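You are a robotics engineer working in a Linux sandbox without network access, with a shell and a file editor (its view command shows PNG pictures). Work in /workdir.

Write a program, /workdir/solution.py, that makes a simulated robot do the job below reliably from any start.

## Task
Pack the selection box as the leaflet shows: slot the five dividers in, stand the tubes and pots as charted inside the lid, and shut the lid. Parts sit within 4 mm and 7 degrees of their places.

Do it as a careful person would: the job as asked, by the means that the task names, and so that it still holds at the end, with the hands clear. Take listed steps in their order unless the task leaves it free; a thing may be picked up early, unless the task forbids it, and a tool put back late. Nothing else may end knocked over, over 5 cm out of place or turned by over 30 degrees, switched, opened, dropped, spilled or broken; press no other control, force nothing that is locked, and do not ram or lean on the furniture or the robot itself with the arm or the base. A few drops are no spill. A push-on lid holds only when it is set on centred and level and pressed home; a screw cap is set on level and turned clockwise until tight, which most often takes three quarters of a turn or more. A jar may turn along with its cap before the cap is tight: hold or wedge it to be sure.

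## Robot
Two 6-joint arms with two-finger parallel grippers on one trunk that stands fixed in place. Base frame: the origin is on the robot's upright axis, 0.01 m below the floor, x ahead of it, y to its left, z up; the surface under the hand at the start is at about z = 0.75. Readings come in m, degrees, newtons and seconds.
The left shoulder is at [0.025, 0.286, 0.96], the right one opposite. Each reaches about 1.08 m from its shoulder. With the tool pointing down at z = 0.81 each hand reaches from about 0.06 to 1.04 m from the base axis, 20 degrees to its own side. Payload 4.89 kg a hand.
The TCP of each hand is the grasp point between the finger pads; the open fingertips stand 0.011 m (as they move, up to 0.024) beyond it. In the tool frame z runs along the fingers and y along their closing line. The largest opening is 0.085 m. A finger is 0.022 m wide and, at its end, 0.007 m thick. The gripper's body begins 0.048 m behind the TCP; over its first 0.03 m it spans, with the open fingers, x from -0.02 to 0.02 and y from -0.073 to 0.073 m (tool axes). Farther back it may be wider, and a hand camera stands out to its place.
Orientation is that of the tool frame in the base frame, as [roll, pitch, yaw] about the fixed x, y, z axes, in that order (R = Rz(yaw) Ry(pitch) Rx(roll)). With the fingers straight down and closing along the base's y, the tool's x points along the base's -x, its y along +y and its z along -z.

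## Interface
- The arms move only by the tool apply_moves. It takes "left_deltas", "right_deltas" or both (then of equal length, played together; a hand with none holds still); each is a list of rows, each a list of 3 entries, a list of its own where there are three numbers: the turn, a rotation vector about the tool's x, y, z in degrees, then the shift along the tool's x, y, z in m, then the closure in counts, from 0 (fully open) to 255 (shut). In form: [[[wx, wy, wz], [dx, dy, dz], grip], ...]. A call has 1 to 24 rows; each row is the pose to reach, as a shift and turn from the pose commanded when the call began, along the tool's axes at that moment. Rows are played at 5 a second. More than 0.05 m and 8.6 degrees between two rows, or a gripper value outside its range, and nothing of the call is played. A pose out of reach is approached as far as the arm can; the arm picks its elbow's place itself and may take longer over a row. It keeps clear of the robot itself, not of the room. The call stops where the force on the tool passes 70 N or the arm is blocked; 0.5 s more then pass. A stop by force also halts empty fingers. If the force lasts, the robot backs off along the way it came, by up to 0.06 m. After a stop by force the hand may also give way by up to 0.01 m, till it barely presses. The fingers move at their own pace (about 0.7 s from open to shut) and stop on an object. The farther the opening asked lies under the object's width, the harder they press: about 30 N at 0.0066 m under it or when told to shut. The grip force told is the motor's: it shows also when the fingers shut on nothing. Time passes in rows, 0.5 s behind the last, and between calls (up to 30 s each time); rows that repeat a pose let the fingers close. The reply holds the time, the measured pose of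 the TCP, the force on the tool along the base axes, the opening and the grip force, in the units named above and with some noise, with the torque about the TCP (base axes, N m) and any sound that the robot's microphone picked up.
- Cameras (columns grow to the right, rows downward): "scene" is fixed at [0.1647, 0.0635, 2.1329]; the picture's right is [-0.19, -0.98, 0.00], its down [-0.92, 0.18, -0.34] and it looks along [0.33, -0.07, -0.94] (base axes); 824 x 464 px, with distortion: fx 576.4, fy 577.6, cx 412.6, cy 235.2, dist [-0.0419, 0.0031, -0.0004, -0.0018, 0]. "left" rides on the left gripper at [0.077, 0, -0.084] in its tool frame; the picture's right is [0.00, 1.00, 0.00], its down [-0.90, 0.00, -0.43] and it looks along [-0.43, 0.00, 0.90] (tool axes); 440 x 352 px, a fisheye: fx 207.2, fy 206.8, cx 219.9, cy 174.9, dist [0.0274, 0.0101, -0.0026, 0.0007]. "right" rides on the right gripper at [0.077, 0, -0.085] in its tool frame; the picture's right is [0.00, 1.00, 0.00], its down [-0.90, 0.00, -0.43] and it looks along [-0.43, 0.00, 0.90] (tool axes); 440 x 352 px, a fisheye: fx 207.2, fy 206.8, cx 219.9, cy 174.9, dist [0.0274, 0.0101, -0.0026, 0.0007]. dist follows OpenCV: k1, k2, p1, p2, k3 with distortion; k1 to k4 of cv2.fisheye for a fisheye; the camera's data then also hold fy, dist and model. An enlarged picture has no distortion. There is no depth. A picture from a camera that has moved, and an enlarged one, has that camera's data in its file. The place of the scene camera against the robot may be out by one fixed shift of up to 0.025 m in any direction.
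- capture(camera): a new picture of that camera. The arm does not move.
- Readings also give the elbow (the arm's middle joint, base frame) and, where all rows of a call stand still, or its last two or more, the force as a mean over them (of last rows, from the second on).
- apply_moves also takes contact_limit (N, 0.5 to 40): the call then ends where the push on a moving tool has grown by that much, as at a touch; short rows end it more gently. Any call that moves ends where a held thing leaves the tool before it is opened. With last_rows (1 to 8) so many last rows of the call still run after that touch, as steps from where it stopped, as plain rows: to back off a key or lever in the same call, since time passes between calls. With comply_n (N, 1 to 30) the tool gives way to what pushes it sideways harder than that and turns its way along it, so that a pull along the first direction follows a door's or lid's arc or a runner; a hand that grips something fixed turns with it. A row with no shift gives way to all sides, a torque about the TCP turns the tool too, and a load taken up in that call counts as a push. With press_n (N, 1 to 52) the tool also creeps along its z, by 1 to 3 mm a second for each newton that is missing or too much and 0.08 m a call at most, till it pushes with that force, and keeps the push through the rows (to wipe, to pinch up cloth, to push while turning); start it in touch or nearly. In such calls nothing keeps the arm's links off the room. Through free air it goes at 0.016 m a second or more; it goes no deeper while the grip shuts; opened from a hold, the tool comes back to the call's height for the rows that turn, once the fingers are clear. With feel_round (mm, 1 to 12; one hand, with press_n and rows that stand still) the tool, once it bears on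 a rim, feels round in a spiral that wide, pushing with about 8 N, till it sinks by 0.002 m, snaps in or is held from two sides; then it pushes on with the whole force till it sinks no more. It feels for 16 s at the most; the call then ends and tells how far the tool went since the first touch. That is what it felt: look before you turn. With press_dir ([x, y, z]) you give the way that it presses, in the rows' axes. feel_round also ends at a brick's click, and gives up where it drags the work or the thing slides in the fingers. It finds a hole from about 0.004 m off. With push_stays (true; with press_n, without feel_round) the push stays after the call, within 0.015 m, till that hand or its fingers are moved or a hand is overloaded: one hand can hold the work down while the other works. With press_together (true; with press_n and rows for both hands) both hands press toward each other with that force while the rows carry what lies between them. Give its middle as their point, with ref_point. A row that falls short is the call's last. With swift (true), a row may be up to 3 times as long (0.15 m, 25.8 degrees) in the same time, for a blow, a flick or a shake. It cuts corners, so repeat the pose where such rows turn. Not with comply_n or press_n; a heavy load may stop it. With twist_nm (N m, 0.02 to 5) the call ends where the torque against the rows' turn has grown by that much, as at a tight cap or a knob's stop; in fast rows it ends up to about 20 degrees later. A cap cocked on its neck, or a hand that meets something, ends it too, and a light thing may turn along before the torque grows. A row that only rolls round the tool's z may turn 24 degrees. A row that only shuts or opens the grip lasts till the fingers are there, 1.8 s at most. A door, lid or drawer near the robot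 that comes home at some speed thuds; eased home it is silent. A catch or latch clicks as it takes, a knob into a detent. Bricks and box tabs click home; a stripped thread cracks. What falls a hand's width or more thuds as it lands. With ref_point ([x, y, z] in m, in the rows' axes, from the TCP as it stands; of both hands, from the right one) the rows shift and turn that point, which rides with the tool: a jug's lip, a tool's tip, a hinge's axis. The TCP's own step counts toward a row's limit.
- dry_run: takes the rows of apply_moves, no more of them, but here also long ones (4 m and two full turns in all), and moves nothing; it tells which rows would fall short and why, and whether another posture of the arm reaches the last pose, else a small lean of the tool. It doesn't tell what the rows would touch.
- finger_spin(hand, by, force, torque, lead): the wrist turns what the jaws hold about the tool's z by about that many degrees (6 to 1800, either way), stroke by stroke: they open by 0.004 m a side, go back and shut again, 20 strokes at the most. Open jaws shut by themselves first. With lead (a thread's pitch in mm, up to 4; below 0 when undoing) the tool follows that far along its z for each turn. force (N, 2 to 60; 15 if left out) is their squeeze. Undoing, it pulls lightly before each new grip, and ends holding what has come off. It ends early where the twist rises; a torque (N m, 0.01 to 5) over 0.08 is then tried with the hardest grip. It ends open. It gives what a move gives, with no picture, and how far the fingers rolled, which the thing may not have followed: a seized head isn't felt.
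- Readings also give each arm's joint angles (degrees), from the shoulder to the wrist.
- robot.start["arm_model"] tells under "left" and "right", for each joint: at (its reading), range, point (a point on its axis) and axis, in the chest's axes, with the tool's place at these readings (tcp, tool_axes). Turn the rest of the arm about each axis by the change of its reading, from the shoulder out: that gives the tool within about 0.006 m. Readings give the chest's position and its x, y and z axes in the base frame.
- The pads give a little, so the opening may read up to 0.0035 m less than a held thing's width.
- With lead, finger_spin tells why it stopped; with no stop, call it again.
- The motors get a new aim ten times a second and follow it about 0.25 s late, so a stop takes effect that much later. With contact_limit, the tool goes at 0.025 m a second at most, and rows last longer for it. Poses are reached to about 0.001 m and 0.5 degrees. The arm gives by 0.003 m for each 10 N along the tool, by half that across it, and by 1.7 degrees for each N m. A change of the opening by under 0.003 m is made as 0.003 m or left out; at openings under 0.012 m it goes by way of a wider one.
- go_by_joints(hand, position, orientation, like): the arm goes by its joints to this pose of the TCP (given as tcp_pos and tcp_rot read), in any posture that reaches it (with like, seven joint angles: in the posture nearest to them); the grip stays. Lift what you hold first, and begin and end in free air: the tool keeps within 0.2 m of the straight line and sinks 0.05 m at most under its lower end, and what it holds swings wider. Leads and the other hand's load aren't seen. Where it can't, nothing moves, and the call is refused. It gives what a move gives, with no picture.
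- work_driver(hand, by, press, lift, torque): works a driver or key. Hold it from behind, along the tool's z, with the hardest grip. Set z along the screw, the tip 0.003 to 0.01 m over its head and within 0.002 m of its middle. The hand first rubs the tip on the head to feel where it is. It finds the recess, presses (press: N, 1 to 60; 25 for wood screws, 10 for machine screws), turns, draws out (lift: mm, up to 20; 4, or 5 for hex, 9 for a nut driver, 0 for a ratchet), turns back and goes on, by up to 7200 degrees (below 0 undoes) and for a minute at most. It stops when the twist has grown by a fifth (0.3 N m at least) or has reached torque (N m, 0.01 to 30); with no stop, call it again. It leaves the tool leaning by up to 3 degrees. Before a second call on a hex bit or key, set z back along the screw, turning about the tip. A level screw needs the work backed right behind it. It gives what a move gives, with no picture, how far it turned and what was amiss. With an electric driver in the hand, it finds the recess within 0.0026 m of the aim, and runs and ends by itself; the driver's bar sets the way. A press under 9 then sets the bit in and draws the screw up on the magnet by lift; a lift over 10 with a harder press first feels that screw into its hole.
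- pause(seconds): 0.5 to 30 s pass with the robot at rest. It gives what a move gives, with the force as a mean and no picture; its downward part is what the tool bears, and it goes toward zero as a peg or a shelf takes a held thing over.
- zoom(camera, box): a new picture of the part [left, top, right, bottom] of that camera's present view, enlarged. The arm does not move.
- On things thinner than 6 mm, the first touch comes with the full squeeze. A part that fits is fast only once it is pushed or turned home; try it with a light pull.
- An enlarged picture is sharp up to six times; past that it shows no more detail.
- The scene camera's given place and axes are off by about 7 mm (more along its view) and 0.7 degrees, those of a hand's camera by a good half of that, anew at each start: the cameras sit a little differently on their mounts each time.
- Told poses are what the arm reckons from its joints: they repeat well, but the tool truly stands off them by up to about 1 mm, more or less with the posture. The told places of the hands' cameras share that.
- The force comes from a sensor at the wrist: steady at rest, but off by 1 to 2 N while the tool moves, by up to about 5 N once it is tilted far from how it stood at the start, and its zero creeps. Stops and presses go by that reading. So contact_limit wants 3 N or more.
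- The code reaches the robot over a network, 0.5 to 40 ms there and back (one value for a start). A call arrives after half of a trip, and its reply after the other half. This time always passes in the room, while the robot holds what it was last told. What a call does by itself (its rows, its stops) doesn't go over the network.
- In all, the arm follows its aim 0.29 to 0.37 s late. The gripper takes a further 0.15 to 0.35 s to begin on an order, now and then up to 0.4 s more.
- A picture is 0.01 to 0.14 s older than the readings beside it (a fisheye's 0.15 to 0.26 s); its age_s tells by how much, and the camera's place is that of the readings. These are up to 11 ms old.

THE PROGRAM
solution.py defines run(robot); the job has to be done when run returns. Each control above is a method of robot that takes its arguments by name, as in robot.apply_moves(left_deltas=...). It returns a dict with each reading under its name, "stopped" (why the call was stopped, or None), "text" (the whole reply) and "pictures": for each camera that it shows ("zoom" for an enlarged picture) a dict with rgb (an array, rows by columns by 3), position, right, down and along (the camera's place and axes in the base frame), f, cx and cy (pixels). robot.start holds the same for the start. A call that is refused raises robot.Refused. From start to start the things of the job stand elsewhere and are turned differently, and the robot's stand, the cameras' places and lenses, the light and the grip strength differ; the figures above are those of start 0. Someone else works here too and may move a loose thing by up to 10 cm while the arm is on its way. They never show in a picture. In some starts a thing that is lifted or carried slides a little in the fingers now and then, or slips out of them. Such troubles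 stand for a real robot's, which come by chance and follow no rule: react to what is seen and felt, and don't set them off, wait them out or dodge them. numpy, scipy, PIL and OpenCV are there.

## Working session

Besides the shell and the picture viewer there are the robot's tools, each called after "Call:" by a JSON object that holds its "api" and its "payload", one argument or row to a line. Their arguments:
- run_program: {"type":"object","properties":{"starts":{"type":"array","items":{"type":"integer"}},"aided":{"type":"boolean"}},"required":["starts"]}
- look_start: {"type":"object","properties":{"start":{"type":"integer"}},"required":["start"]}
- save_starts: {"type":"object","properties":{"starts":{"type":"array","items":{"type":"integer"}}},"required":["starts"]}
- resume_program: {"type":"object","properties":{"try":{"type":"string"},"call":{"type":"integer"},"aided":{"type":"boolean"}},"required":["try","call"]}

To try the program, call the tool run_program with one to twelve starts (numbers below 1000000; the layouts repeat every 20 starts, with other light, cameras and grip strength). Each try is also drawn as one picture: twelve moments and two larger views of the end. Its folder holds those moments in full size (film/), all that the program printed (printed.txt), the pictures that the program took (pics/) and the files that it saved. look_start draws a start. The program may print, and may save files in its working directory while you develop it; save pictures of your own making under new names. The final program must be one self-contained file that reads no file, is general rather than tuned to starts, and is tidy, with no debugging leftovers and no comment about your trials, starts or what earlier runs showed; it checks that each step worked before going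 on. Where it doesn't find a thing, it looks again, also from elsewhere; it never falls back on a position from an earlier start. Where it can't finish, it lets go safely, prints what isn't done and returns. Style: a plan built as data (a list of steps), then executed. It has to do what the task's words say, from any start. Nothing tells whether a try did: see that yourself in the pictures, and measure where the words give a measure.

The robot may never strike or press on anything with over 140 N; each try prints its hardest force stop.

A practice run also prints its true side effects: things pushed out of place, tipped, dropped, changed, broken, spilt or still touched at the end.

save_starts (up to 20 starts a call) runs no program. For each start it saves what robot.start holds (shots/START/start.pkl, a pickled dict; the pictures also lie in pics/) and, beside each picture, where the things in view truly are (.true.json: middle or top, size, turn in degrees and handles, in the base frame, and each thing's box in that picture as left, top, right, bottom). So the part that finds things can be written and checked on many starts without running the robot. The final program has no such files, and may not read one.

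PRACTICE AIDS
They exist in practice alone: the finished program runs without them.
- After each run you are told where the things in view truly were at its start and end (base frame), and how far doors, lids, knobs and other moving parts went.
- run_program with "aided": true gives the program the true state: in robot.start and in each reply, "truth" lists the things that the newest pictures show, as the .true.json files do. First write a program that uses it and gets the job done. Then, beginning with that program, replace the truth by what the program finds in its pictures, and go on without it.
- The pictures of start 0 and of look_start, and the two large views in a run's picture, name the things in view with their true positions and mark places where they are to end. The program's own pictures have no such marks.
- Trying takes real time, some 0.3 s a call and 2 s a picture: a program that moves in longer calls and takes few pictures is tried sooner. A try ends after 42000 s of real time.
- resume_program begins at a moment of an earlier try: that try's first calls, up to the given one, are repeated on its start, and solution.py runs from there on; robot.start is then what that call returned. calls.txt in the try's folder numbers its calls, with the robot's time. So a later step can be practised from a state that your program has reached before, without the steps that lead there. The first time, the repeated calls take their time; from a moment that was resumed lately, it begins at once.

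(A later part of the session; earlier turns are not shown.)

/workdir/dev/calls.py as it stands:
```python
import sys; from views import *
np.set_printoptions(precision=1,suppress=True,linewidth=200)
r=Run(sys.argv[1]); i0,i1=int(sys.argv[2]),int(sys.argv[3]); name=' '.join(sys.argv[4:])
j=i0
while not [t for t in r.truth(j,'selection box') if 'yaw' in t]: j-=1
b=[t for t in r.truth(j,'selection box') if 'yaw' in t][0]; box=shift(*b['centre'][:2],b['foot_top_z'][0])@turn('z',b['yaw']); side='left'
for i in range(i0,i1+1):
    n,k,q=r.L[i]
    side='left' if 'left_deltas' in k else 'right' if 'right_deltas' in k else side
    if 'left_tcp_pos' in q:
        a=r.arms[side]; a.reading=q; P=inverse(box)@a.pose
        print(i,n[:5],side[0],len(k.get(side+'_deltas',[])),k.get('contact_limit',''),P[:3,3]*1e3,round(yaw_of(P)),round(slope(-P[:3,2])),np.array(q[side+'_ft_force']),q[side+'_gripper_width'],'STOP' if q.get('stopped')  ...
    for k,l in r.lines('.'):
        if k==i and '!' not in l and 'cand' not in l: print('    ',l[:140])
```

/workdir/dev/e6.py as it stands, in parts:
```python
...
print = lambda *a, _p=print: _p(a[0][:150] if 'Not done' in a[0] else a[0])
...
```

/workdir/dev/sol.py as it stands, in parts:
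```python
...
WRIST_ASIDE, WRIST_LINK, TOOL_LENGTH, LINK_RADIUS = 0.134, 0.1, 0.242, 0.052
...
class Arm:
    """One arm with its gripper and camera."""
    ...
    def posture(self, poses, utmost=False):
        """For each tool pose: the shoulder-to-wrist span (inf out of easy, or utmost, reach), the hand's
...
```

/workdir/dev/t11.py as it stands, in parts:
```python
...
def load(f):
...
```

```bash
cd /workdir && cat src/30_arm.py; python3 dev/calls.py runs/018_start7 3 12 2>&1 | cut -c1-300 | head -40
```

```text
# ---------------------------------------------------------------- arms

def fingertip(opening):
    """How far the fingertips stand beyond the TCP."""
    return math.sqrt(0.05715 ** 2 - (opening / 2 - 0.005) ** 2) - 0.0332


def hand_balls(opening, camera):
    """The gripper and its camera as balls (x, y, z, radius) in the tool's frame."""
    tip, y = fingertip(opening), opening / 2
    knuckle, elbow = (y + 0.026, tip - 0.051), (0.057 + 0.11 * opening, -0.066 - 0.28 * opening)
    finger = np.vstack([
        balls(lattice((-0.0075, -0.0025, 0.0025, 0.0075), [y + 0.0035],
                      tip - np.array([0.0035, 0.01, 0.017, 0.024, 0.031])), 0.0035),
        balls(lattice((-0.004, 0.004), [y + 0.0082], tip - np.array([0.012, 0.02, 0.028, 0.036])), 0.005),
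        balls(lattice((-0.007, 0.007), (y + 0.008, y + 0.017), [tip - 0.047]), 0.0075),
        balls([(x, *p) for x in (-0.006, 0.006) for p in np.linspace(knuckle, elbow, 5)], 0.008),
        balls([(x, *p) for x in (-0.0115, 0.0115)
               for p in np.linspace((y + 0.008, tip - 0.045), (0.013, -0.082), 5)[1:]], 0.0075),
        balls([(0, 0.012, -0.066), (0, 0.033, -0.085)], 0.015),
        balls([(-0.045, 0.008, -0.098), (-0.045, 0.008, -0.115)], 0.012)])
    return np.vstack([finger, finger * [1, -1, 1, 1], balls(circle(0.028, -0.114, 10), 0.011),
                      balls(lattice([0], [0], (-0.145, -0.175, -0.205)), 0.042),
                      balls([camera + (0.005, 0, -0.019)], 0.022)])


def grip_counts(opening):
    widths, counts = (0, 0.0185, 0.0312, 0.0484, 0.0653, FULL_OPEN), (255, 200, 160, 110, 60, 0)
    return int(round(np.interp(opening, widths, counts)))


class Arm:
    """One arm with its gripper and camera."""

    def __init__(self, robot, name):
        self.robot, self.name, self.side = robot, name, 1 if name == "left" else -1
        self.shoulder = np.array(SHOULDER) * (1, self.side, 1)
        self.reading = robot.start
        self.aim, self.opening = self.pose, FULL_OPEN
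        self.load, self.grasp = None, None      # the part in the fingers, and how it is held
        picture = robot.start["pictures"][name]
        self.gains, self.mount = white_gains(picture["rgb"]), np.eye(4)
        self.lens = View(picture, self.gains)
        self.told_camera = inverse(self.pose) @ self.lens.pose

    @property
    def pose(self):
        rotation = Rotation.from_euler("xyz", self.reading[self.name + "_tcp_rot"], degrees=True)
        return frame(rotation.as_matrix(), self.reading[self.name + "_tcp_pos"])

    @property
    def width(self):
        return self.reading[self.name + "_gripper_width"]

    @property
    def load_pose(self):
        return self.pose @ inverse(self.grasp.tool)

    @property
    def camera(self):
        return self.told_camera @ self.mount

    def body(self, opening=None):
        """The balls of the hand as it is now with its load, or of the empty hand at an opening."""
        hand = hand_balls(min(self.width, FULL_OPEN) if opening is None else opening, self.camera[:3, 3])
        if opening is None and self.load:
            return np.vstack([moved_balls(inverse(self.grasp.tool), self.load.balls), hand])
        return hand

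    def posture(self, poses, utmost=False):
        """For each tool pose: the shoulder-to-wrist span (inf out of easy, or utmost, reach), the hand's
        heading counted on through the wrist's roll, and the balls of the wrist and forearm."""
        poses = np.asarray(poses)
        x, z = poses[:, :3, 0], poses[:, :3, 2]
        wrist = poses[:, :3, 3] - TOOL_LENGTH * z - self.shoulder
        bearing = (np.arctan2(wrist[:, 1], wrist[:, 0])
                   + self.side * np.arcsin(np.minimum(WRIST_ASIDE / norm(wrist[:, :2]), 1)))
        ahead = np.c_[np.cos(bearing), np.sin(bearing), 0 * bearing]
        aside = np.cross(UP, ahead)
        link = unit(np.cross(z, aside))
        knee = wrist - WRIST_LINK * link
        end = knee + self.side * WRIST_ASIDE * aside
        span = norm(end)
        roll = np.degrees(np.arctan2((np.cross(link, x) * z).sum(1), -(link * x).sum(1)))
        along = (span ** 2 + UPPER_ARM ** 2 - FOREARM ** 2) / (2 * span)
        rise = np.sqrt(np.maximum(UPPER_ARM ** 2 - along ** 2, 0))
        elbow = unit(end) * along[:, None] + np.cross(unit(end), aside) * rise[:, None]
        centres = [wrist, wrist - 0.05 * link, knee - 0.008 * link, (knee + end) / 2,
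                   end + self.side * 0.01 * aside] + [end + k * (elbow - end) for k in (0.15, 0.3, 0.45, 0.6)]
        ok = ((span < MAX_SPAN + 0.0025 * utmost) & (abs(roll) < MAX_ROLL + 4 * utmost)
              & ((end * ahead).sum(1) > 0.17 - 0.01 * utmost) & (abs((z * aside).sum(1)) < 0.9 + 0.02 * utmost))
        return np.where(ok, span, np.inf), np.degrees(bearing) + roll, np.stack(centres, 1) + self.shoulder

    def obstacle(self):
        """The hand and forearm as they stand now."""
        links = balls(self.posture([self.pose])[2][0], LINK_RADIUS)
        return Cluster(np.vstack([moved_balls(self.pose, self.body()), links]))

    def between(self, start, end, parts):
        """Poses on the straight way from start to end, turning the way that the wrist can."""
        swings, headings = [], []
        for pose in (start, end):
            axis = np.cross((0, 0, -1), pose[:3, 2])
            swings.append(unit(axis) * math.degrees(math.atan2(norm(axis), -pose[2, 2])))
            headings.append(yaw_of(nudge(np.r_[0, 0, 0, -swings[-1]]) @ pose) + 180)
        wound = np.diff(self.posture([start, end])[1])[0]
        sweep = wound + wrap(headings[1] - headings[0] - wound)
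        first, last = np.r_[start[:3, 3], swings[0]], np.r_[end[:3, 3], swings[1]]
        return [nudge(first + k * (last - first)) @ pointing(headings[0] + k * sweep) for k in parts]

    def leg(self, start, end, stride):
        """The rows from start to end, easing in and out."""
        probe = self.between(start, end, np.linspace(0, 1, 9))
        turning = 8 * max(angle(a, b) for a, b in zip(probe, probe[1:]))
        count = math.ceil(max(distance(start, end) / stride, turning / 8, 0.01))
        paces = np.convolve(np.ones(count), np.ones(3 if stride > 0.01 else 1))
        return self.between(start, end, np.cumsum(paces) / paces.sum())

    def play(self, poses, **options):
        """Plays poses as rows; returns why it stopped, or None."""
        for chunk in np.array_split(np.array(poses), math.ceil(len(poses) / 21)):
            steps = inverse(self.aim) @ chunk
            turns = Rotation.from_matrix(steps[:, :3, :3]).as_rotvec(degrees=True)
            rows = [[w.tolist(), step[:3, 3].tolist(), grip_counts(self.opening)]
                    for w, step in zip(turns, steps)]
            self.reading = self.robot.apply_moves(**{self.name + "_deltas": rows}, **options)
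            stopped = self.reading["stopped"]
            self.aim = self.pose if stopped else chunk[-1]
            if self.load and self.width < self.grasp.width - 0.0015:
                part, self.load = self.load, None
                part.lose(self.pose @ inverse(self.grasp.tool))
                raise Trouble(f"the {part.name} slipped out of the fingers")
            if stopped:
                return stopped
        return None

    def move(self, *goals, stride=0.04):
        """Goes through the goals in free air."""
        rows = [row for a, b in zip((self.aim,) + goals, goals) for row in self.leg(a, b, stride)]
        stopped = self.play(rows)
        if stopped:
            raise Trouble(stopped)

    def feel(self, goal, limit, stride=0.003):
        """Goes slowly toward the goal; returns whether something stopped the hand."""
        return bool(self.play(self.leg(self.aim, goal, stride), contact_limit=limit))

    def grip(self, opening):
        if opening != self.opening:
            self.opening = opening
            self.play([self.aim] * 2)

    def seize(self, part, grasp):
        """Shuts the fingers on the part; returns whether they hold something of its width."""
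        self.grip(max(0.0, grasp.width - grasp.squeeze))
        if grasp.askew:
            self.move(shift(z=0.01) @ self.aim, stride=0.005)
        if self.width > max(0.001, grasp.width - 0.003) and self.width < grasp.width + 0.0025:
            self.load, self.grasp, part.packed = part, replace(grasp, width=self.width), False
        return self.load is part

    def let_go(self):
        self.load = None
        self.grip(self.grasp.release)

    def settle(self):
        """Lets the hand come to rest in free air."""
        self.reading = self.robot.pause(seconds=0.5)
        self.aim = self.pose

    def picture(self, points=None, of_load=False):
        """A picture from the hand at rest: enlarged to show the points, or else the whole view."""
        self.settle()
        if points is None:
            picture = self.robot.capture(camera=self.name)["pictures"][self.name]
        else:
            local = apply(inverse(self.pose @ self.camera), points)
            flat = np.clip(local[:, :2] / np.maximum(local[:, 2:], 1e-3), -1.0, 1.0)
            middle, half = (flat.min(0) + flat.max(0)) / 2, max(np.ptp(flat, axis=0).max() / 2, 0.18)
            middle = np.clip(middle, half - 1.0, 1.0 - half)
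            uv = self.lens.pixels(lattice(*[(m - half, m + half) for m in middle], [1]))
            box = [uv[:2, 0].mean(), uv[::2, 1].mean(), uv[2:, 0].mean(), uv[1::2, 1].mean()]
            reply = self.robot.zoom(camera=self.name, box=[int(round(side)) for side in box])
            picture = reply["pictures"]["zoom"]
        screen = self.body(self.width if of_load else None)
        return View(picture, self.gains, self.mount, moved_balls(self.pose, screen[:-1]))
Traceback (most recent call last):
  File "/workdir/dev/calls.py", line 3, in <module>
    r=Run(sys.argv[1]); i0,i1=int(sys.argv[2]),int(sys.argv[3]); name=' '.join(sys.argv[4:])
  File "/workdir/dev/views.py", line 14, in __init__
    s.robot=R(); s.arms={n:Arm(R(),n) for n in('left','right')}
                           ~~~^^^^^^^
  File "/workdir/dev/sol.py", line 541, in __init__
    picture = robot.start["pictures"][name]
              ~~~~~~~~~~~~~~~~~~~~~~~^^^^^^
KeyError: 'left'
```

View /workdir/runs/018_start7/film.png

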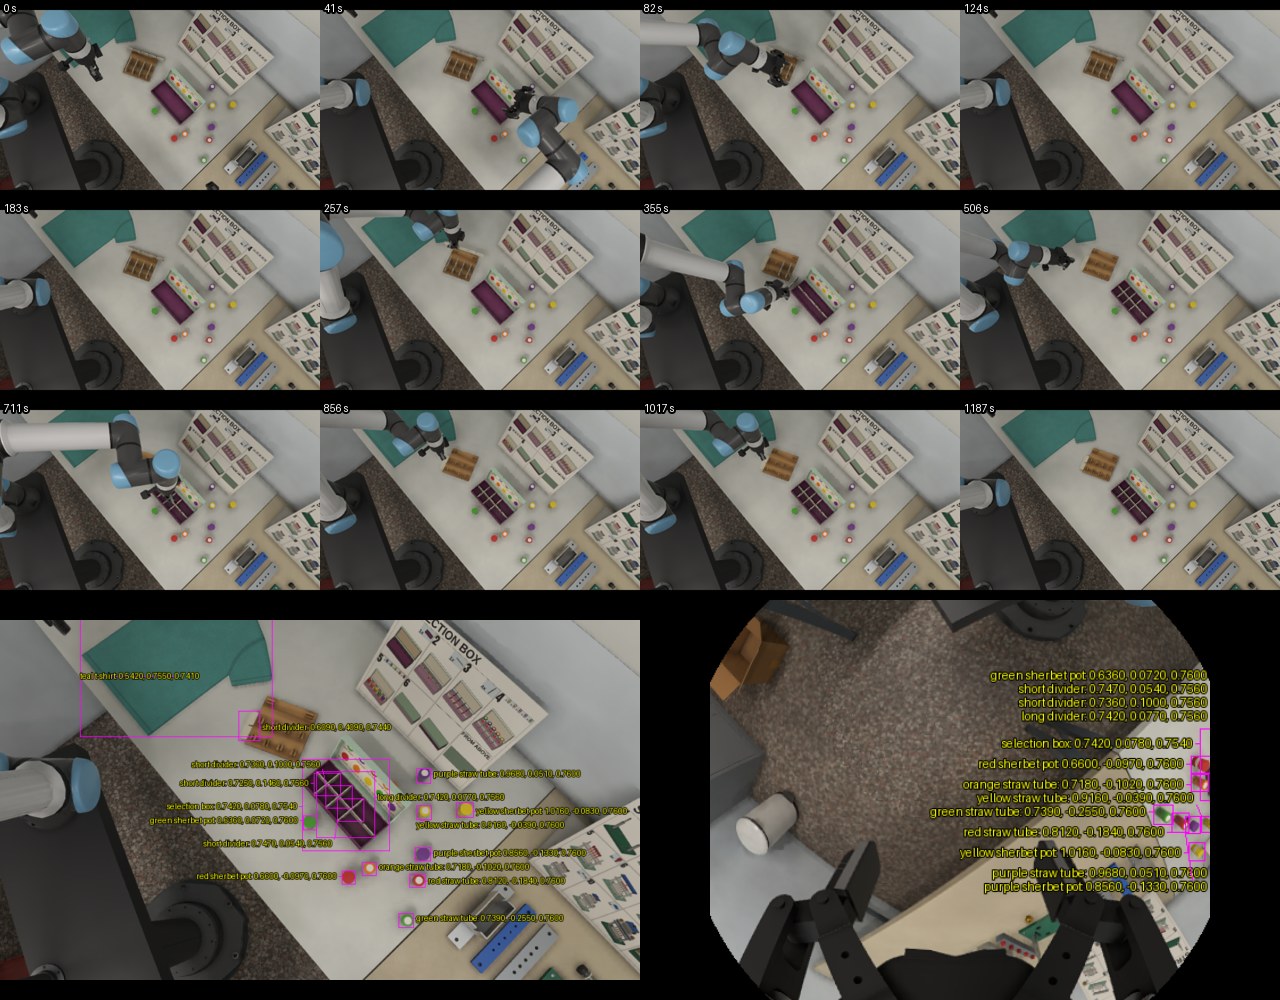

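```bash
cd /workdir && sed -n 250,264p runs/018_start7/calls.txt | cut -c1-400; python3 - <<'E'
import pickle
r=pickle.load(open('runs/018_start7/rec.pkl','rb'))
print(type(r), len(r))
for i in range(5,12):
    x=r[i]
    print(i, type(x))
    try:
        for y in x:
            if isinstance(y,dict):
                print({k:(v if k not in('pictures','truth','left_deltas','right_deltas') else '..') for k,v in y.items() if k in ('text','press_n','contact_limit')})
            else: print(str(y)[:100])
    except Exception as e: print(e)
E
ls runs/018_start7/pics | head -20
```

```text
250 464.0 s pause
251 464.0 s capture
252 464.1 s capture
253 478.9 s apply_moves
254 479.9 s pause
255 483.8 s apply_moves
256 486.8 s apply_moves
257 489.1 s apply_moves
258 490.1 s pause
259 492.0 s apply_moves
260 495.4 s apply_moves
261 496.4 s pause
262 496.4 s zoom
263 499.4 s apply_moves
264 500.4 s pause
<class 'list'> 301
5 <class 'tuple'>
pause
{}
{'text': 'time: 479.9\nleft_tcp_pos: [0.6097, 0.4055, 0.8237]\nleft_tcp_rot: [-179.5, 0.3, -179.9]\nleft_ft_force: [0.5, 0.1, -0.5]\nleft_mean force: [0.48, 0.13, -0.33]\nleft_torque: [-0.02, 0.04, 0.0]\nleft_gripper_width: 0.0\nleft_finger_force: 21.1\nleft_joint angles: [-12.8, 22.8, 0.0, 114.2, 137.1, 89.5, -12.7]\nleft_elbow: [0.222, 0.4499, 1.3519]\nright_tcp_pos: [0.3305, -0.6394, 1.0844]\nright_tcp_rot: [179.9, 0.1, 150.3]\nright_ft_force: [0.4, -1.1, -0.4]\nright_mean force: [0.31, -1.21, -0.66]\nright_torque: [0.16, 0.07, 0.01]\nright_gripper_width: 0.0851\nright_finger_force: 0.0\nright_joint angles: [-61.8, -23.6, 0.0, 117.0, 93.5, 89.9, -32.0]\nright_elbow: [-0.0139, -0.2671, 1.349]\nchest position: [-0.0001, -0.0001, 0.96]\nchest axes: [[1.0, 0.0, 0.0], [0.0, 1.0, 0.0], [0.0, 0.0, 1.0]]'}
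6 <class 'tuple'>
apply_moves
{'contact_limit': 4}
{'text': "time: 483.8\nleft_tcp_pos: [0.61, 0.4059, 0.7919]\nleft_tcp_rot: [-180.0, 0.1, -179.9]\nleft_ft_force: [0.3, 0.1, 0.6]\nleft_torque: [-0.03, 0.01, 0.02]\nleft_gripper_width: 0.0\nleft_finger_force: 20.5\nleft_joint angles: [-12.7, 26.4, 0.0, 115.1, 141.6, 90.0, -12.6]\nleft_elbow: [0.2459, 0.4548, 1.3411]\nright_tcp_pos: [0.3304, -0.6395, 1.0844]\nright_tcp_rot: [179.9, 0.1, 150.3]\nright_ft_force: [0.4, -1.3, -0.8]\nright_torque: [0.18, 0.08, 0.01]\nright_gripper_width: 0.0851\nright_finger_force: 0.0\nright_joint angles: [-61.8, -23.6, 0.0, 117.0, 93.5, 89.9, -32.0]\nright_elbow: [-0.0139, -0.2671, 1.349]\nleft joints allow a turn about the tool's z of: [160.0, -180.0]\nchest position: [-0.0001, -0.0001, 0.96]\nchest axes: [[1.0, 0.0, 0.0], [0.0, 1.0, 0.0], [0.0, 0.0, 1.0]]"}
7 <class 'tuple'>
apply_moves
{'contact_limit': 4}
{'text': "time: 486.8\nleft_tcp_pos: [0.61, 0.4059, 0.7722]\nleft_tcp_rot: [-180.0, 0.1, -179.9]\nleft_ft_force: [0.2, 0.3, 1.4]\nleft_torque: [-0.05, -0.01, 0.01]\nleft_gripper_width: 0.0\nleft_finger_force: 15.0\nleft_joint angles: [-12.6, 28.8, 0.0, 115.6, 144.4, 89.9, -12.5]\nleft_elbow: [0.2609, 0.4581, 1.3331]\nright_tcp_pos: [0.3304, -0.6395, 1.0844]\nright_tcp_rot: [179.9, 0.1, 150.3]\nright_ft_force: [0.1, -1.1, -0.9]\nright_torque: [0.16, 0.05, 0.02]\nright_gripper_width: 0.0851\nright_finger_force: 0.0\nright_joint angles: [-61.8, -23.6, 0.0, 117.0, 93.5, 89.9, -32.0]\nright_elbow: [-0.0139, -0.2671, 1.349]\nleft joints allow a turn about the tool's z of: [160.0, -180.0]\nchest position: [-0.0001, -0.0001, 0.96]\nchest axes: [[1.0, 0.0, 0.0], [0.0, 1.0, 0.0], [0.0, 0.0, 1.0]]\nstopped in row 12 (left hand): the force on the tool changed by as much as was asked; the commanded pose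 now lies on the row's line, as far along as the tool got"}
8 <class 'tuple'>
apply_moves
{'press_n': 3}
{'text': "time: 489.1\nleft_tcp_pos: [0.5951, 0.432, 0.7671]\nleft_tcp_rot: [-180.0, 0.1, -179.9]\nleft_ft_force: [0.5, 0.5, 1.0]\nleft_torque: [-0.08, 0.04, 0.02]\nleft_gripper_width: 0.0\nleft_finger_force: 19.9\nleft_joint angles: [-15.8, 28.1, 0.0, 118.2, 146.4, 89.9, -15.7]\nleft_elbow: [0.2541, 0.468, 1.3349]\nright_tcp_pos: [0.3304, -0.6395, 1.0844]\nright_tcp_rot: [179.9, 0.1, 150.3]\nright_ft_force: [0.6, -1.1, -0.8]\nright_torque: [0.16, 0.1, 0.02]\nright_gripper_width: 0.0851\nright_finger_force: 0.0\nright_joint angles: [-61.8, -23.6, 0.0, 117.0, 93.5, 89.9, -32.0]\nright_elbow: [-0.0139, -0.2671, 1.349]\nleft joints allow a turn about the tool's z of: [160.0, -190.0]\nchest position: [-0.0001, -0.0001, 0.96]\nchest axes: [[1.0, 0.0, 0.0], [0.0, 1.0, 0.0], [0.0, 0.0, 1.0]]"}
9 <class 'tuple'>
pause
{}
{'text': 'time: 490.1\nleft_tcp_pos: [0.5951, 0.432, 0.7672]\nleft_tcp_rot: [-180.0, 0.1, -179.9]\nleft_ft_force: [0.8, 0.3, 1.0]\nleft_mean force: [0.76, 0.43, 0.96]\nleft_torque: [-0.05, 0.08, 0.02]\nleft_gripper_width: 0.0\nleft_finger_force: 20.0\nleft_joint angles: [-15.8, 28.1, 0.0, 118.2, 146.4, 89.9, -15.7]\nleft_elbow: [0.2541, 0.468, 1.3349]\nright_tcp_pos: [0.3304, -0.6395, 1.0844]\nright_tcp_rot: [179.9, 0.1, 150.3]\nright_ft_force: [0.2, -1.0, -0.6]\nright_mean force: [0.28, -1.25, -0.64]\nright_torque: [0.15, 0.06, 0.01]\nright_gripper_width: 0.0851\nright_finger_force: 0.1\nright_joint angles: [-61.8, -23.6, 0.0, 117.0, 93.5, 89.9, -32.0]\nright_elbow: [-0.0139, -0.2671, 1.349]\nchest position: [-0.0001, -0.0001, 0.96]\nchest axes: [[1.0, 0.0, 0.0], [0.0, 1.0, 0.0], [0.0, 0.0, 1.0]]'}
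10 <class 'tuple'>
apply_moves
{}
{'text': "time: 492.0\nleft_tcp_pos: [0.5952, 0.4319, 0.8246]\nleft_tcp_rot: [179.8, -0.3, -179.9]\nleft_ft_force: [1.3, 0.5, 0.0]\nleft_torque: [-0.09, 0.16, 0.0]\nleft_gripper_width: 0.0\nleft_finger_force: 20.0\nleft_joint angles: [-15.6, 21.3, 0.0, 116.2, 137.3, 90.3, -15.5]\nleft_elbow: [0.211, 0.455, 1.3559]\nright_tcp_pos: [0.3304, -0.6395, 1.0844]\nright_tcp_rot: [179.9, 0.1, 150.3]\nright_ft_force: [0.0, -1.1, -1.0]\nright_torque: [0.15, 0.03, 0.02]\nright_gripper_width: 0.0851\nright_finger_force: 0.0\nright_joint angles: [-61.8, -23.6, 0.0, 117.0, 93.5, 89.9, -32.0]\nright_elbow: [-0.0139, -0.2671, 1.349]\nleft joints allow a turn about the tool's z of: [160.0, -190.0]\nchest position: [-0.0001, -0.0001, 0.96]\nchest axes: [[1.0, 0.0, 0.0], [0.0, 1.0, 0.0], [0.0, 0.0, 1.0]]"}
11 <class 'tuple'>
apply_moves
{}
{'text': "time: 495.4\nleft_tcp_pos: [0.6938, 0.0784, 0.9881]\nleft_tcp_rot: [179.7, -0.3, -179.9]\nleft_ft_force: [0.3, 0.2, 0.2]\nleft_torque: [-0.05, 0.02, 0.01]\nleft_gripper_width: 0.0\nleft_finger_force: 20.2\nleft_joint angles: [17.7, 32.3, 0.0, 70.7, 102.6, 90.2, 17.8]\nleft_elbow: [0.275, 0.3439, 1.3193]\nright_tcp_pos: [0.3303, -0.6396, 1.0844]\nright_tcp_rot: [179.9, 0.1, 150.2]\nright_ft_force: [0.6, -1.3, -0.5]\nright_torque: [0.2, 0.1, 0.01]\nright_gripper_width: 0.0851\nright_finger_force: 0.0\nright_joint angles: [-61.8, -23.6, 0.0, 117.0, 93.5, 89.9, -32.0]\nright_elbow: [-0.014, -0.2659, 1.349]\nleft joints allow a turn about the tool's z of: [190.0, -150.0]\nchest position: [-0.0001, -0.0001, 0.96]\nchest axes: [[1.0, -0.0001, 0.0], [0.0001, 1.0, 0.0], [0.0, 0.0, 1.0]]"}
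292_left.json
292_left.png
293_right.json
293_right.png
304_zoom.json
304_zoom.png
307_zoom.json
307_zoom.png
310_zoom.json
310_zoom.png
314_zoom.json
314_zoom.png
317_zoom.json
317_zoom.png
328_zoom.json
328_zoom.png
331_zoom.json
331_zoom.png
334_zoom.json
334_zoom.png
```

```bash
cd /workdir && tail -8 runs/019_start1/printed.txt | cut -c1-400; grep -v cand runs/019_start1/log.txt | cut -c1-200 | sed -n 1,80p; python3 - <<'E'
import pickle
r=pickle.load(open('runs/019_start1/rec.pkl','rb'))
print(r[46][2]['text'])
E
```

```text
fill cell 3 of the back row: the fingers missed the red tube
fill cell 3 of the back row: not to be seen: red tube
The box is packed and shut.
[6] patches red tube [[0.4202 0.0004]]
[15] LOCATE red tube 0 111.8 TRUE [-282.    30.6  179.8] tilt 180
[18] patches red tube []
[22] patches red tube []
[25] patches red tube []
[29] patches red tube [[ 0.8089 -0.0635]]
[40] LOCATE red tube 124.1 180 TRUE [-0.9 -0.2  0.3] tilt 180
[40] PLAN red tube right 6.117 tilt 60 w 0.028 0.01666 28.31 0.04 [0. 0. 0.]
[43] refit red tube [0. 0.] 0 0 TRUE [-0.7  0.6  0.3] tilt 180
[46]    ! apply_moves stopped in row 11 (right hand): the arm was blocked (forearm on something outside); the co {}
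[46] gripped True 0.02788 0.0403 0
[47] FAIL fill cell 3 of the back row the fingers missed the red tube
[50] patches red tube [[0.4205 0.0013]]
[60] LOCATE red tube 0 180 TRUE [-134.6  434.1   34.2] tilt 180
[64] patches red tube [[ 0.8068 -0.0722]]
[73] LOCATE red tube -43.42 178.3 TRUE [-0.9 -1.9  0.7] tilt 180
[76] patches red tube []
[79] patches red tube [[ 0.8034 -0.0758]]
[85] patches red tube []
[90] patches red tube []
[93] patches red tube []
[97] patches red tube []
[100] patches red tube []
[104] patches red tube [[ 0.8084 -0.063 ]]
[108] patches red tube [[ 0.8058 -0.0714]]
[112] patches red tube []
[116] patches red tube []
[119] patches red tube [[ 1.1052 -0.5965]]
[128] LOCATE red tube 37.38 100.5 TRUE [ 225.    54.2 -561. ] tilt 180
[128] FAIL fill cell 3 of the back row not to be seen: red tube
[131] patches red tube [[ 0.4223 -0.0019]]
[141] LOCATE red tube 0 90 TRUE [-272.4  -38.2  389.3] tilt 180
[145] patches red tube [[ 0.8059 -0.0725]]
[154] LOCATE red tube 172.4 176.6 TRUE [-0.7  0.4  1.3] tilt 180
[154] PLAN red tube right 5.435 tilt 48.31 w 0.028 0.0136 30.64 0.04 [0. 0. 0.]
[157] refit red tube [-4.2793  0.5083] 0.1136 10 TRUE [3.1 1.7 1.5] tilt 180
[161] gripped False 0.0006153 0.0276 31.8
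[162] ASIDE red tube [ 0.662  -0.11    0.7637] 90 44.79
[166] in_hand red tube [-0.6625  0.4152  0.1993] 3.954 0.9286 52 was [-0.1 -0.2  1.2] tilt 87 TRUE [-1.1 -0.8  1. ] tilt 87
[169]    ! apply_moves stopped in row 15 (right hand): the force on the tool changed by as much as was asked; the {}
[169] seat [ 0.7475  0.3    -0.1897] 0.0276
[171] PLAN red tube right 2.267 tilt 44 w 0.029 0.01378 6.018 0.055 [ 0. -0.  0.]
[174] refit red tube [0.4274 0.0535] 0.9153 54 TRUE [-0.7 -0.4  1.4] tilt 89
[178] gripped False 0.001088 0.0289 24.7
[179] ASIDE red tube [ 0.64   -0.11    0.7492] 0 45.9
[182] in_hand red tube [-1.3487  0.0002  0.2503] 2.943 0.9521 278 was [-0.2  0.2 -0.7] tilt 1 TRUE [ 0.1  0.2 -1. ] tilt 1
[185]    ! apply_moves stopped in row 15 (right hand): the force on the tool changed by as much as was asked; the {}
[185] seat [0.358  0.7    0.5011] 0.0289
[187] PLAN red tube right 1.067 tilt 8 w 0.029 0.0002225 29.88 0.055 [0. 0. 0.]
[192] gripped False 0.0005354 0.0289 24.9
[196] fit_box [-0.2592  0.3631  0.    ] -0.009355 0.7923 370
[198] in_hand red tube [-0.6142 -0.0476  0.6245] 0.2276 1 211 was [-1.2  0.2 -0.6] tilt 0 TRUE [-0.7  0.3 -1.3] tilt 0
[201]    ! apply_moves stopped in row 15 (right hand): the force on the tool changed by as much as was asked; the {}
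[201] seat [ 0.4759 -0.3538  0.7231] 0.0289
[205] fit_box [ 0.272  -0.2108  0.    ] 0.02155 0.821 399
[205] refit red tube [ 0.6512 -0.1586] 1 254 TRUE [ 0.1 -1.3 -0.2] tilt 0
[205] PLACED red tube [ 0.2 -0.6 -0.2] tilt 0 True
[207] cpu 73.8
time: 709.9
left_tcp_pos: [0.3308, 0.6404, 1.0818]
left_tcp_rot: [-179.8, 0.2, -150.2]
left_ft_force: [0.1, -0.4, 0.5]
left_torque: [0.08, -0.01, 0.0]
left_gripper_width: 0.0385
left_finger_force: 0.0
left_joint angles: [-61.9, -23.5, 0.0, 117.3, 93.8, 89.7, -32.2]
left_elbow: [-0.014, 0.267, 1.3499]
right_tcp_pos: [0.7974, -0.0809, 0.8314]
right_tcp_rot: [-178.2, 60.7, -133.2]
right_ft_force: [5.1, 1.6, 2.9]
right_torque: [-0.37, 0.58, 0.38]
right_gripper_width: 0.0403
right_finger_force: 0.0
right_joint angles: [5.4, 54.5, 0.0, 95.2, 203.8, 56.5, -22.8]
right_elbow: [0.4041, -0.3799, 1.207]
right joints allow a turn about the tool's z of: [190.0, -150.0]
the right forearm leant on something, up to 77 N
chest position: [0.0002, -0.0, 0.9601]
chest axes: [[1.0, 0.0, -0.0001], [0.0, 1.0, 0.0], [0.0001, 0.0, 1.0]]
hardest press of base, trunk or arm so far: 75 N
stops so far: 1
stopped in row 11 (right hand): the arm was blocked (forearm on something outside); the commanded pose is now the measured one
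```

View /workdir/runs/019_start1/film.png

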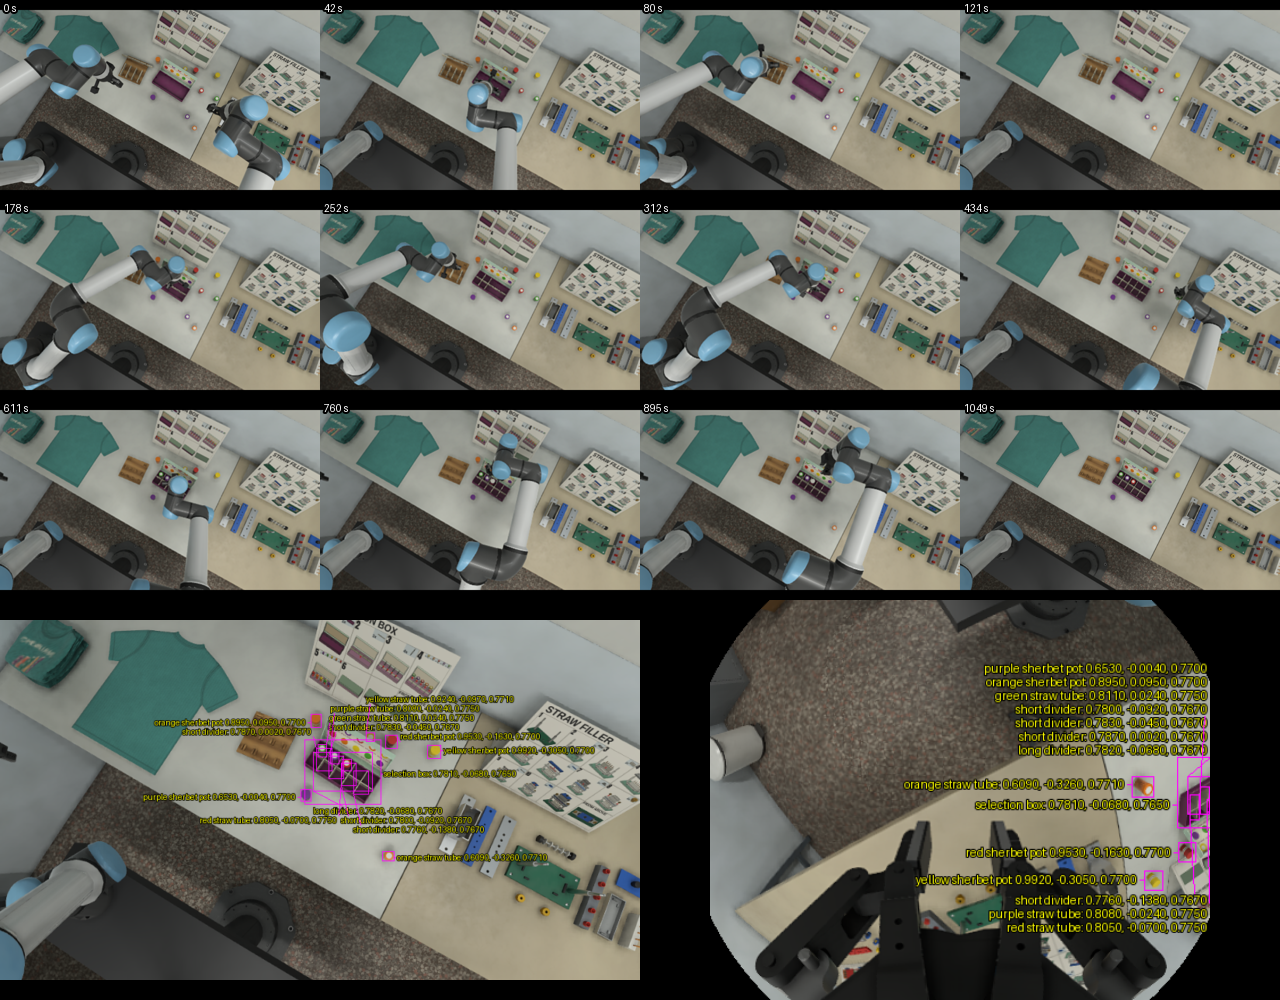

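```bash
cd /workdir && cat > /tmp/l.py <<'E'
import sys,pickle,glob
sys.path.insert(0,'dev')
from sol import *
st=pickle.load(open('shots/0/start.pkl','rb'))
class R: start=st
arms={n:Arm(R,n) for n in('left','right')}
r=pickle.load(open('runs/019_start1/rec.pkl','rb'))
a=arms['right']
for i in (46,161):
    a.reading=r[i][2]
    print(np.round(a.posture([a.pose])[2][0],3), LINK_RADIUS)
for run in sorted(glob.glob('runs/01[345]_*'))+['runs/019_start1','runs/020_start2','runs/021_start8']:
    try: r=pickle.load(open(run+'/rec.pkl','rb'))
    except Exception as e: print(run,e); continue
    low=[]
    for i,x in enumerate(r):
        if isinstance(x[2],dict) and 'left_tcp_pos' in x[2]:
            for a in arms.values():
                a.reading=x[2]
                c=a.posture([a.pose])[2][0]
                k=c[:,2].argmin()
                low.append((round(c[k,2]-LINK_RADIUS-0.745,3),i,a.name,k,np.round(c[k,:2],2)))
    print(run,min(low,key=lambda l:l[0]))
E
python3 /tmp/l.py; python3 - <<'E'
import json
t=json.load(open('/workdir/shots/1/pics/000_scene.true.json')) if __import__('os').path.exists('/workdir/shots/1/pics/000_scene.true.json') else None
import glob
print(glob.glob('/workdir/shots/1/**/*.json',recursive=True))
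if t:
    for x in (t if isinstance(t,list) else t.values()): print(str(x)[:200])
E
```

```text
[[ 0.647 -0.229  0.95 ]
 [ 0.618 -0.232  0.909]
 [ 0.584 -0.235  0.862]
 [ 0.595 -0.302  0.869]
 [ 0.603 -0.378  0.869]
 [ 0.572 -0.371  0.92 ]
 [ 0.543 -0.374  0.97 ]
 [ 0.513 -0.377  1.021]
 [ 0.483 -0.38   1.072]] 0.052
[[ 0.652 -0.185  0.968]
 [ 0.617 -0.191  0.933]
 [ 0.577 -0.198  0.892]
 [ 0.593 -0.263  0.897]
 [ 0.606 -0.339  0.897]
 [ 0.572 -0.334  0.946]
 [ 0.54  -0.34   0.995]
 [ 0.507 -0.345  1.044]
 [ 0.475 -0.351  1.093]] 0.052
runs/013_start100 (np.float64(0.232), 285, 'right', np.int64(2), array([ 0.81, -0.16]))
runs/013_start101 (np.float64(0.202), 372, 'right', np.int64(2), array([ 0.84, -0.26]))
runs/013_start104 (np.float64(0.221), 101, 'left', np.int64(2), array([0.45, 0.28]))
runs/013_start106 (np.float64(0.43), 0, 'right', np.int64(0), array([ 0.6, -0.3]))
runs/013_start108 (np.float64(0.221), 319, 'right', np.int64(2), array([ 0.84, -0.25]))
runs/013_start109 (np.float64(0.218), 161, 'left', np.int64(2), array([ 0.68, -0.06]))
runs/013_start111 (np.float64(0.175), 179, 'right', np.int64(2), array([ 0.73, -0.14]))
runs/013_start112 (np.float64(0.188), 196, 'left', np.int64(2), array([ 0.68, -0.06]))
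runs/013_start113 (np.float64(0.036), 97, 'left', np.int64(2), array([0.59, 0.29]))
runs/013_start117 (np.float64(0.22), 291, 'left', np.int64(0), array([0.84, 0.06]))
runs/013_start118 (np.float64(0.084), 254, 'left', np.int64(2), array([0.32, 0.05]))
runs/013_start119 (np.float64(0.229), 75, 'right', np.int64(0), array([ 0.64, -0.06]))
runs/014_start101 (np.float64(0.175), 384, 'right', np.int64(2), array([ 0.69, -0.  ]))
runs/014_start103 (np.float64(0.119), 161, 'left', np.int64(0), array([0.82, 0.14]))
runs/014_start106 (np.float64(0.219), 98, 'left', np.int64(0), array([ 0.68, -0.02]))
runs/014_start107 (np.float64(0.179), 317, 'right', np.int64(2), array([ 0.83, -0.15]))
runs/014_start108 (np.float64(0.213), 203, 'right', np.int64(2), array([ 0.84, -0.29]))
runs/014_start110 (np.float64(0.224), 332, 'right', np.int64(0), array([ 0.65, -0.17]))
runs/014_start111 (np.float64(0.173), 197, 'right', np.int64(2), array([ 0.73, -0.14]))
runs/014_start114 (np.float64(0.213), 156, 'left', np.int64(0), array([ 0.67, -0.14]))
runs/014_start118 (np.float64(0.086), 236, 'left', np.int64(2), array([0.8 , 0.09]))
runs/014_start119 (np.float64(0.186), 271, 'right', np.int64(2), array([ 0.46, -0.25]))
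runs/015_start0 (np.float64(0.078), 353, 'right', np.int64(2), array([ 0.31, -0.27]))
runs/015_start12 (np.float64(0.214), 130, 'left', np.int64(2), array([0.3 , 0.41]))
runs/015_start2 (np.float64(0.228), 99, 'left', np.int64(2), array([0.54, 0.14]))
runs/015_start4 (np.float64(0.134), 383, 'right', np.int64(2), array([ 0.45, -0.12]))
runs/015_start5 (np.float64(0.169), 120, 'left', np.int64(2), array([0.41, 0.19]))
runs/015_start9 (np.float64(0.056), 340, 'right', np.int64(0), array([ 0.84, -0.44]))
runs/019_start1 (np.float64(0.065), 46, 'right', np.int64(2), array([ 0.58, -0.24]))
runs/020_start2 (np.float64(0.069), 47, 'left', np.int64(2), array([0.34, 0.11]))
runs/021_start8 (np.float64(0.17), 30, 'left', np.int64(2), array([0.56, 0.05]))
['/workdir/shots/1/pics/000_left.json', '/workdir/shots/1/pics/000_scene.json', '/workdir/shots/1/pics/000_scene.true.json', '/workdir/shots/1/pics/000_right.true.json', '/workdir/shots/1/pics/000_left.true.json', '/workdir/shots/1/pics/000_right.json']
0.0
[{'name': 'selection box', 'centre': [0.779, -0.068, 0.765], 'size': [0.238, 0.097, 0.032], 'yaw': -94.0, 'tilt': 0, 'foot_top_z': [0.749, 0.781], 'box': [391, 155, 489, 238]}, {'name': 'long divider'
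```

```bash
cd /workdir && python3 - <<'E'
import json
for n in (1,13):
    t=json.load(open(f'/workdir/shots/{n}/pics/000_scene.true.json'))
    for v in t.values():
        if isinstance(v,list):
            for x in v:
                if not any(k in x['name'] for k in('divider','sherbet','straw tube')): print(x['name'],x.get('centre'),x.get('size'),x.get('foot_top_z'))
E
grep -n "LINK_RADIUS\|^WORK_\|TRAVEL_HEIGHTS =" src/*.py
```

```text
selection box [0.779, -0.068, 0.765] [0.238, 0.097, 0.032] [0.749, 0.781]
selection box [0.81, -0.246, 0.753] [0.238, 0.097, 0.032] [0.737, 0.769]
src/10_geometry.py:29:WRIST_ASIDE, WRIST_LINK, TOOL_LENGTH, LINK_RADIUS = 0.134, 0.1, 0.242, 0.052
src/10_geometry.py:32:TRAVEL_HEIGHTS = (0.11, 0.13, 0.16, 0.19, 0.22, 0.26, 0.31, 0.36)
src/10_geometry.py:33:WORK_X, WORK_Y = (0.3, 1.25), (-0.65, 0.75)
src/30_arm.py:98:        links = balls(self.posture([self.pose])[2][0], LINK_RADIUS)
src/50_bench.py:76:        return np.min([solid.gap(links) for solid in solids], (0, 2)) - LINK_RADIUS
```

View /workdir/shots/1/pics/000_scene.png

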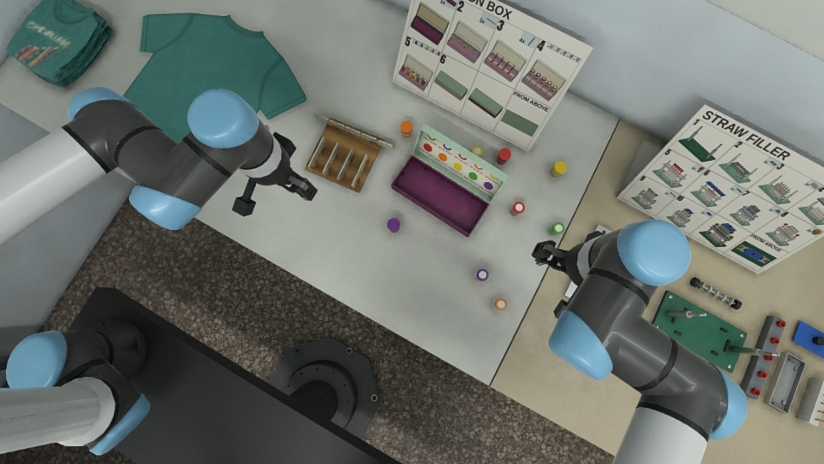

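```bash
cd /workdir && sed -n 1,40p src/10_geometry.py && cat dev/mkresume.py && tail -12 dev/e6.py
```

```text
"""Packs the selection box: dividers in, tubes and pots as charted, lid shut.

Lengths are in metres and angles in degrees. Poses are 4 x 4 matrices in the base frame.
"""
import itertools
import math
from dataclasses import dataclass, replace
from typing import Callable

import cv2
import numpy as np
from scipy.optimize import least_squares
from scipy.spatial.distance import cdist
from scipy.spatial.transform import Rotation

# The box's frame: origin under its middle, x along it, y toward the hinge.
BOX_X, BOX_Y, BOX_TOP, BOX_FLOOR, WALL = 0.1188, 0.0486, 0.0316, 0.004, 0.0028
PITCH, RIB = 0.0468, 0.005
LID_DEPTH, LID_OPEN = 0.0215, 112.5
# A divider's frame: origin in the middle of its lower edge, x along it, z up.
LONG_HALF, SHORT_HALF, DIVIDER_HEIGHT, CARD = 0.1153, 0.0451, 0.028, 0.0027
# The holder's frame: origin under its middle, y toward the long divider.
HOLDER_HALF, HOLDER_TOP, HOLDER_BLOCKS = 0.0798, 0.0076, (0.06, 0.028, 0.028, 0.028, 0.028)
LONG_SEAT, SHORT_SEAT_Y, SHORT_SEATS_X = 0.0615, -0.0304, (-0.0612, -0.0204, 0.0204, 0.0612)
# The leaflet's frame: origin in the middle of its foot, x toward its back.
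LEAFLET_HALF, LEAFLET_LENGTH, LEAFLET_LEAN = 0.212, 0.307, 29.0
# The arms.
SHOULDER, UPPER_ARM, FOREARM = (0.06, 0.42, 0.96), 0.425, 0.392
WRIST_ASIDE, WRIST_LINK, TOOL_LENGTH, LINK_RADIUS = 0.134, 0.1, 0.242, 0.052
MAX_SPAN, MAX_ROLL, FULL_OPEN = 0.8125, 170.0, 0.085
NOMINAL_TABLE = 0.745
TRAVEL_HEIGHTS = (0.11, 0.13, 0.16, 0.19, 0.22, 0.26, 0.31, 0.36)
WORK_X, WORK_Y = (0.3, 1.25), (-0.65, 0.75)
UP = np.array([0.0, 0.0, 1.0])


class Trouble(Exception):
    """A step did not go as it should."""


# usage: mkresume.py RUN:CALL ... -> dev/e6.py, which restores the packer's state for whichever moment is resumed
import sys,pickle,base64,numpy as np
out=[]
for a in sys.argv[1:]:
    d,c=a.split(':'); c=int(c); d='runs/'+d; S=pickle.load(open(d+'/snap.pkl','rb')); L=pickle.load(open(d+'/rec.pkl','rb'))
    ks=[k for k in S if k<=c]; g=dict(S[ks[-1]]); g.pop('screen')
    g['cams']={S[k]['arm']:(S[k]['gains'],S[k]['mount']) for k in S}
    full=[S[k] for k in ks if all(p is not None for p in S[k]['poses'])][0]; g['landmarks']=np.array([p[:2,3] for p in full['poses']]+[full['box'][:2,3]])
    import glob; loc=sorted((int(f.split('locate')[1][:-4]),f) for f in glob.glob(d+'/locate*.pkl')); loc=[f for n,f in loc if n<=c]
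    g['near']=pickle.load(open(loc[-1],'rb'))['near'] if loc else g['box'][:3,3]
    j=c
    while 'left_tcp_pos' not in L[j][2]: j-=1
    g['key']=np.r_[L[j][2]['left_tcp_pos'],L[j][2]['right_tcp_pos']]; out.append(g)
open('dev/e6.py','w').write('''

import pickle as _pk, base64 as _b64
_STATES = _pk.loads(_b64.b64decode(%r))
_mp = make_plan
def make_plan(p):
    plan = _mp(p)[7:]
    g = min(_STATES, key=lambda g: norm(g['key'] - np.r_[p.arms[0].pose[:3, 3], p.arms[1].pose[:3, 3]]))
    p.box, p.holder, p.leaflet, p.table, p.landmarks = g['box'], g['holder'], g['leaflet'], g['table'], g['landmarks']
    for a in p.arms:
        a.gains, a.mount = g['cams'][a.name]; a.opening = min(a.width, FULL_OPEN)
    for x, a, b, c in zip(p.parts, g['poses'], g['packed'], g['places']):
        x.pose, x.packed, x.place = a, b, c
        if a is None: x.last_seen = g['near']
        elif c is not None and distance(a, p.box @ c) < 0.002: x.packed = True
        for s in plan[:5]:
            if c is not None and np.allclose(s.arguments[1], c): x.place = s.arguments[1]
    for i in range(5):
        p.chart[1, i - 2] = ('tube', 'green purple red orange yellow'.split()[i]); p.chart[-1, i - 2] = ('pot', list(IS_COLOUR)[i])
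    return plan
_r0 = run
def run(robot):
    st = dict(robot.pause(seconds=0.5)); st['pictures'] = {c: robot.capture(camera=c)['pictures'][c] for c in ('left', 'right')}
    robot.start = st
    _r0(robot)
print = lambda *a, _p=print: _p(a[0][:150] if 'Not done' in a[0] else a[0])
''' % base64.b64encode(pickle.dumps(out)).decode())
        p.chart[1, i - 2] = ('tube', 'green purple red orange yellow'.split()[i]); p.chart[-1, i - 2] = ('pot', list(IS_COLOUR)[i])
    return plan
_r0 = run
def run(robot):
    st = dict(robot.pause(seconds=0.5)); st['pictures'] = {c: robot.capture(camera=c)['pictures'][c] for c in ('left', 'right')}
    robot.start = st
    _r0(robot)
print = lambda *a, _p=print: _p(a[0][:150] if 'Not done' in a[0] else a[0])

_mp2 = make_plan
def make_plan(p):
    plan = _mp2(p); n = sum(x.packed for x in p.parts); return plan[:n + 1]
```

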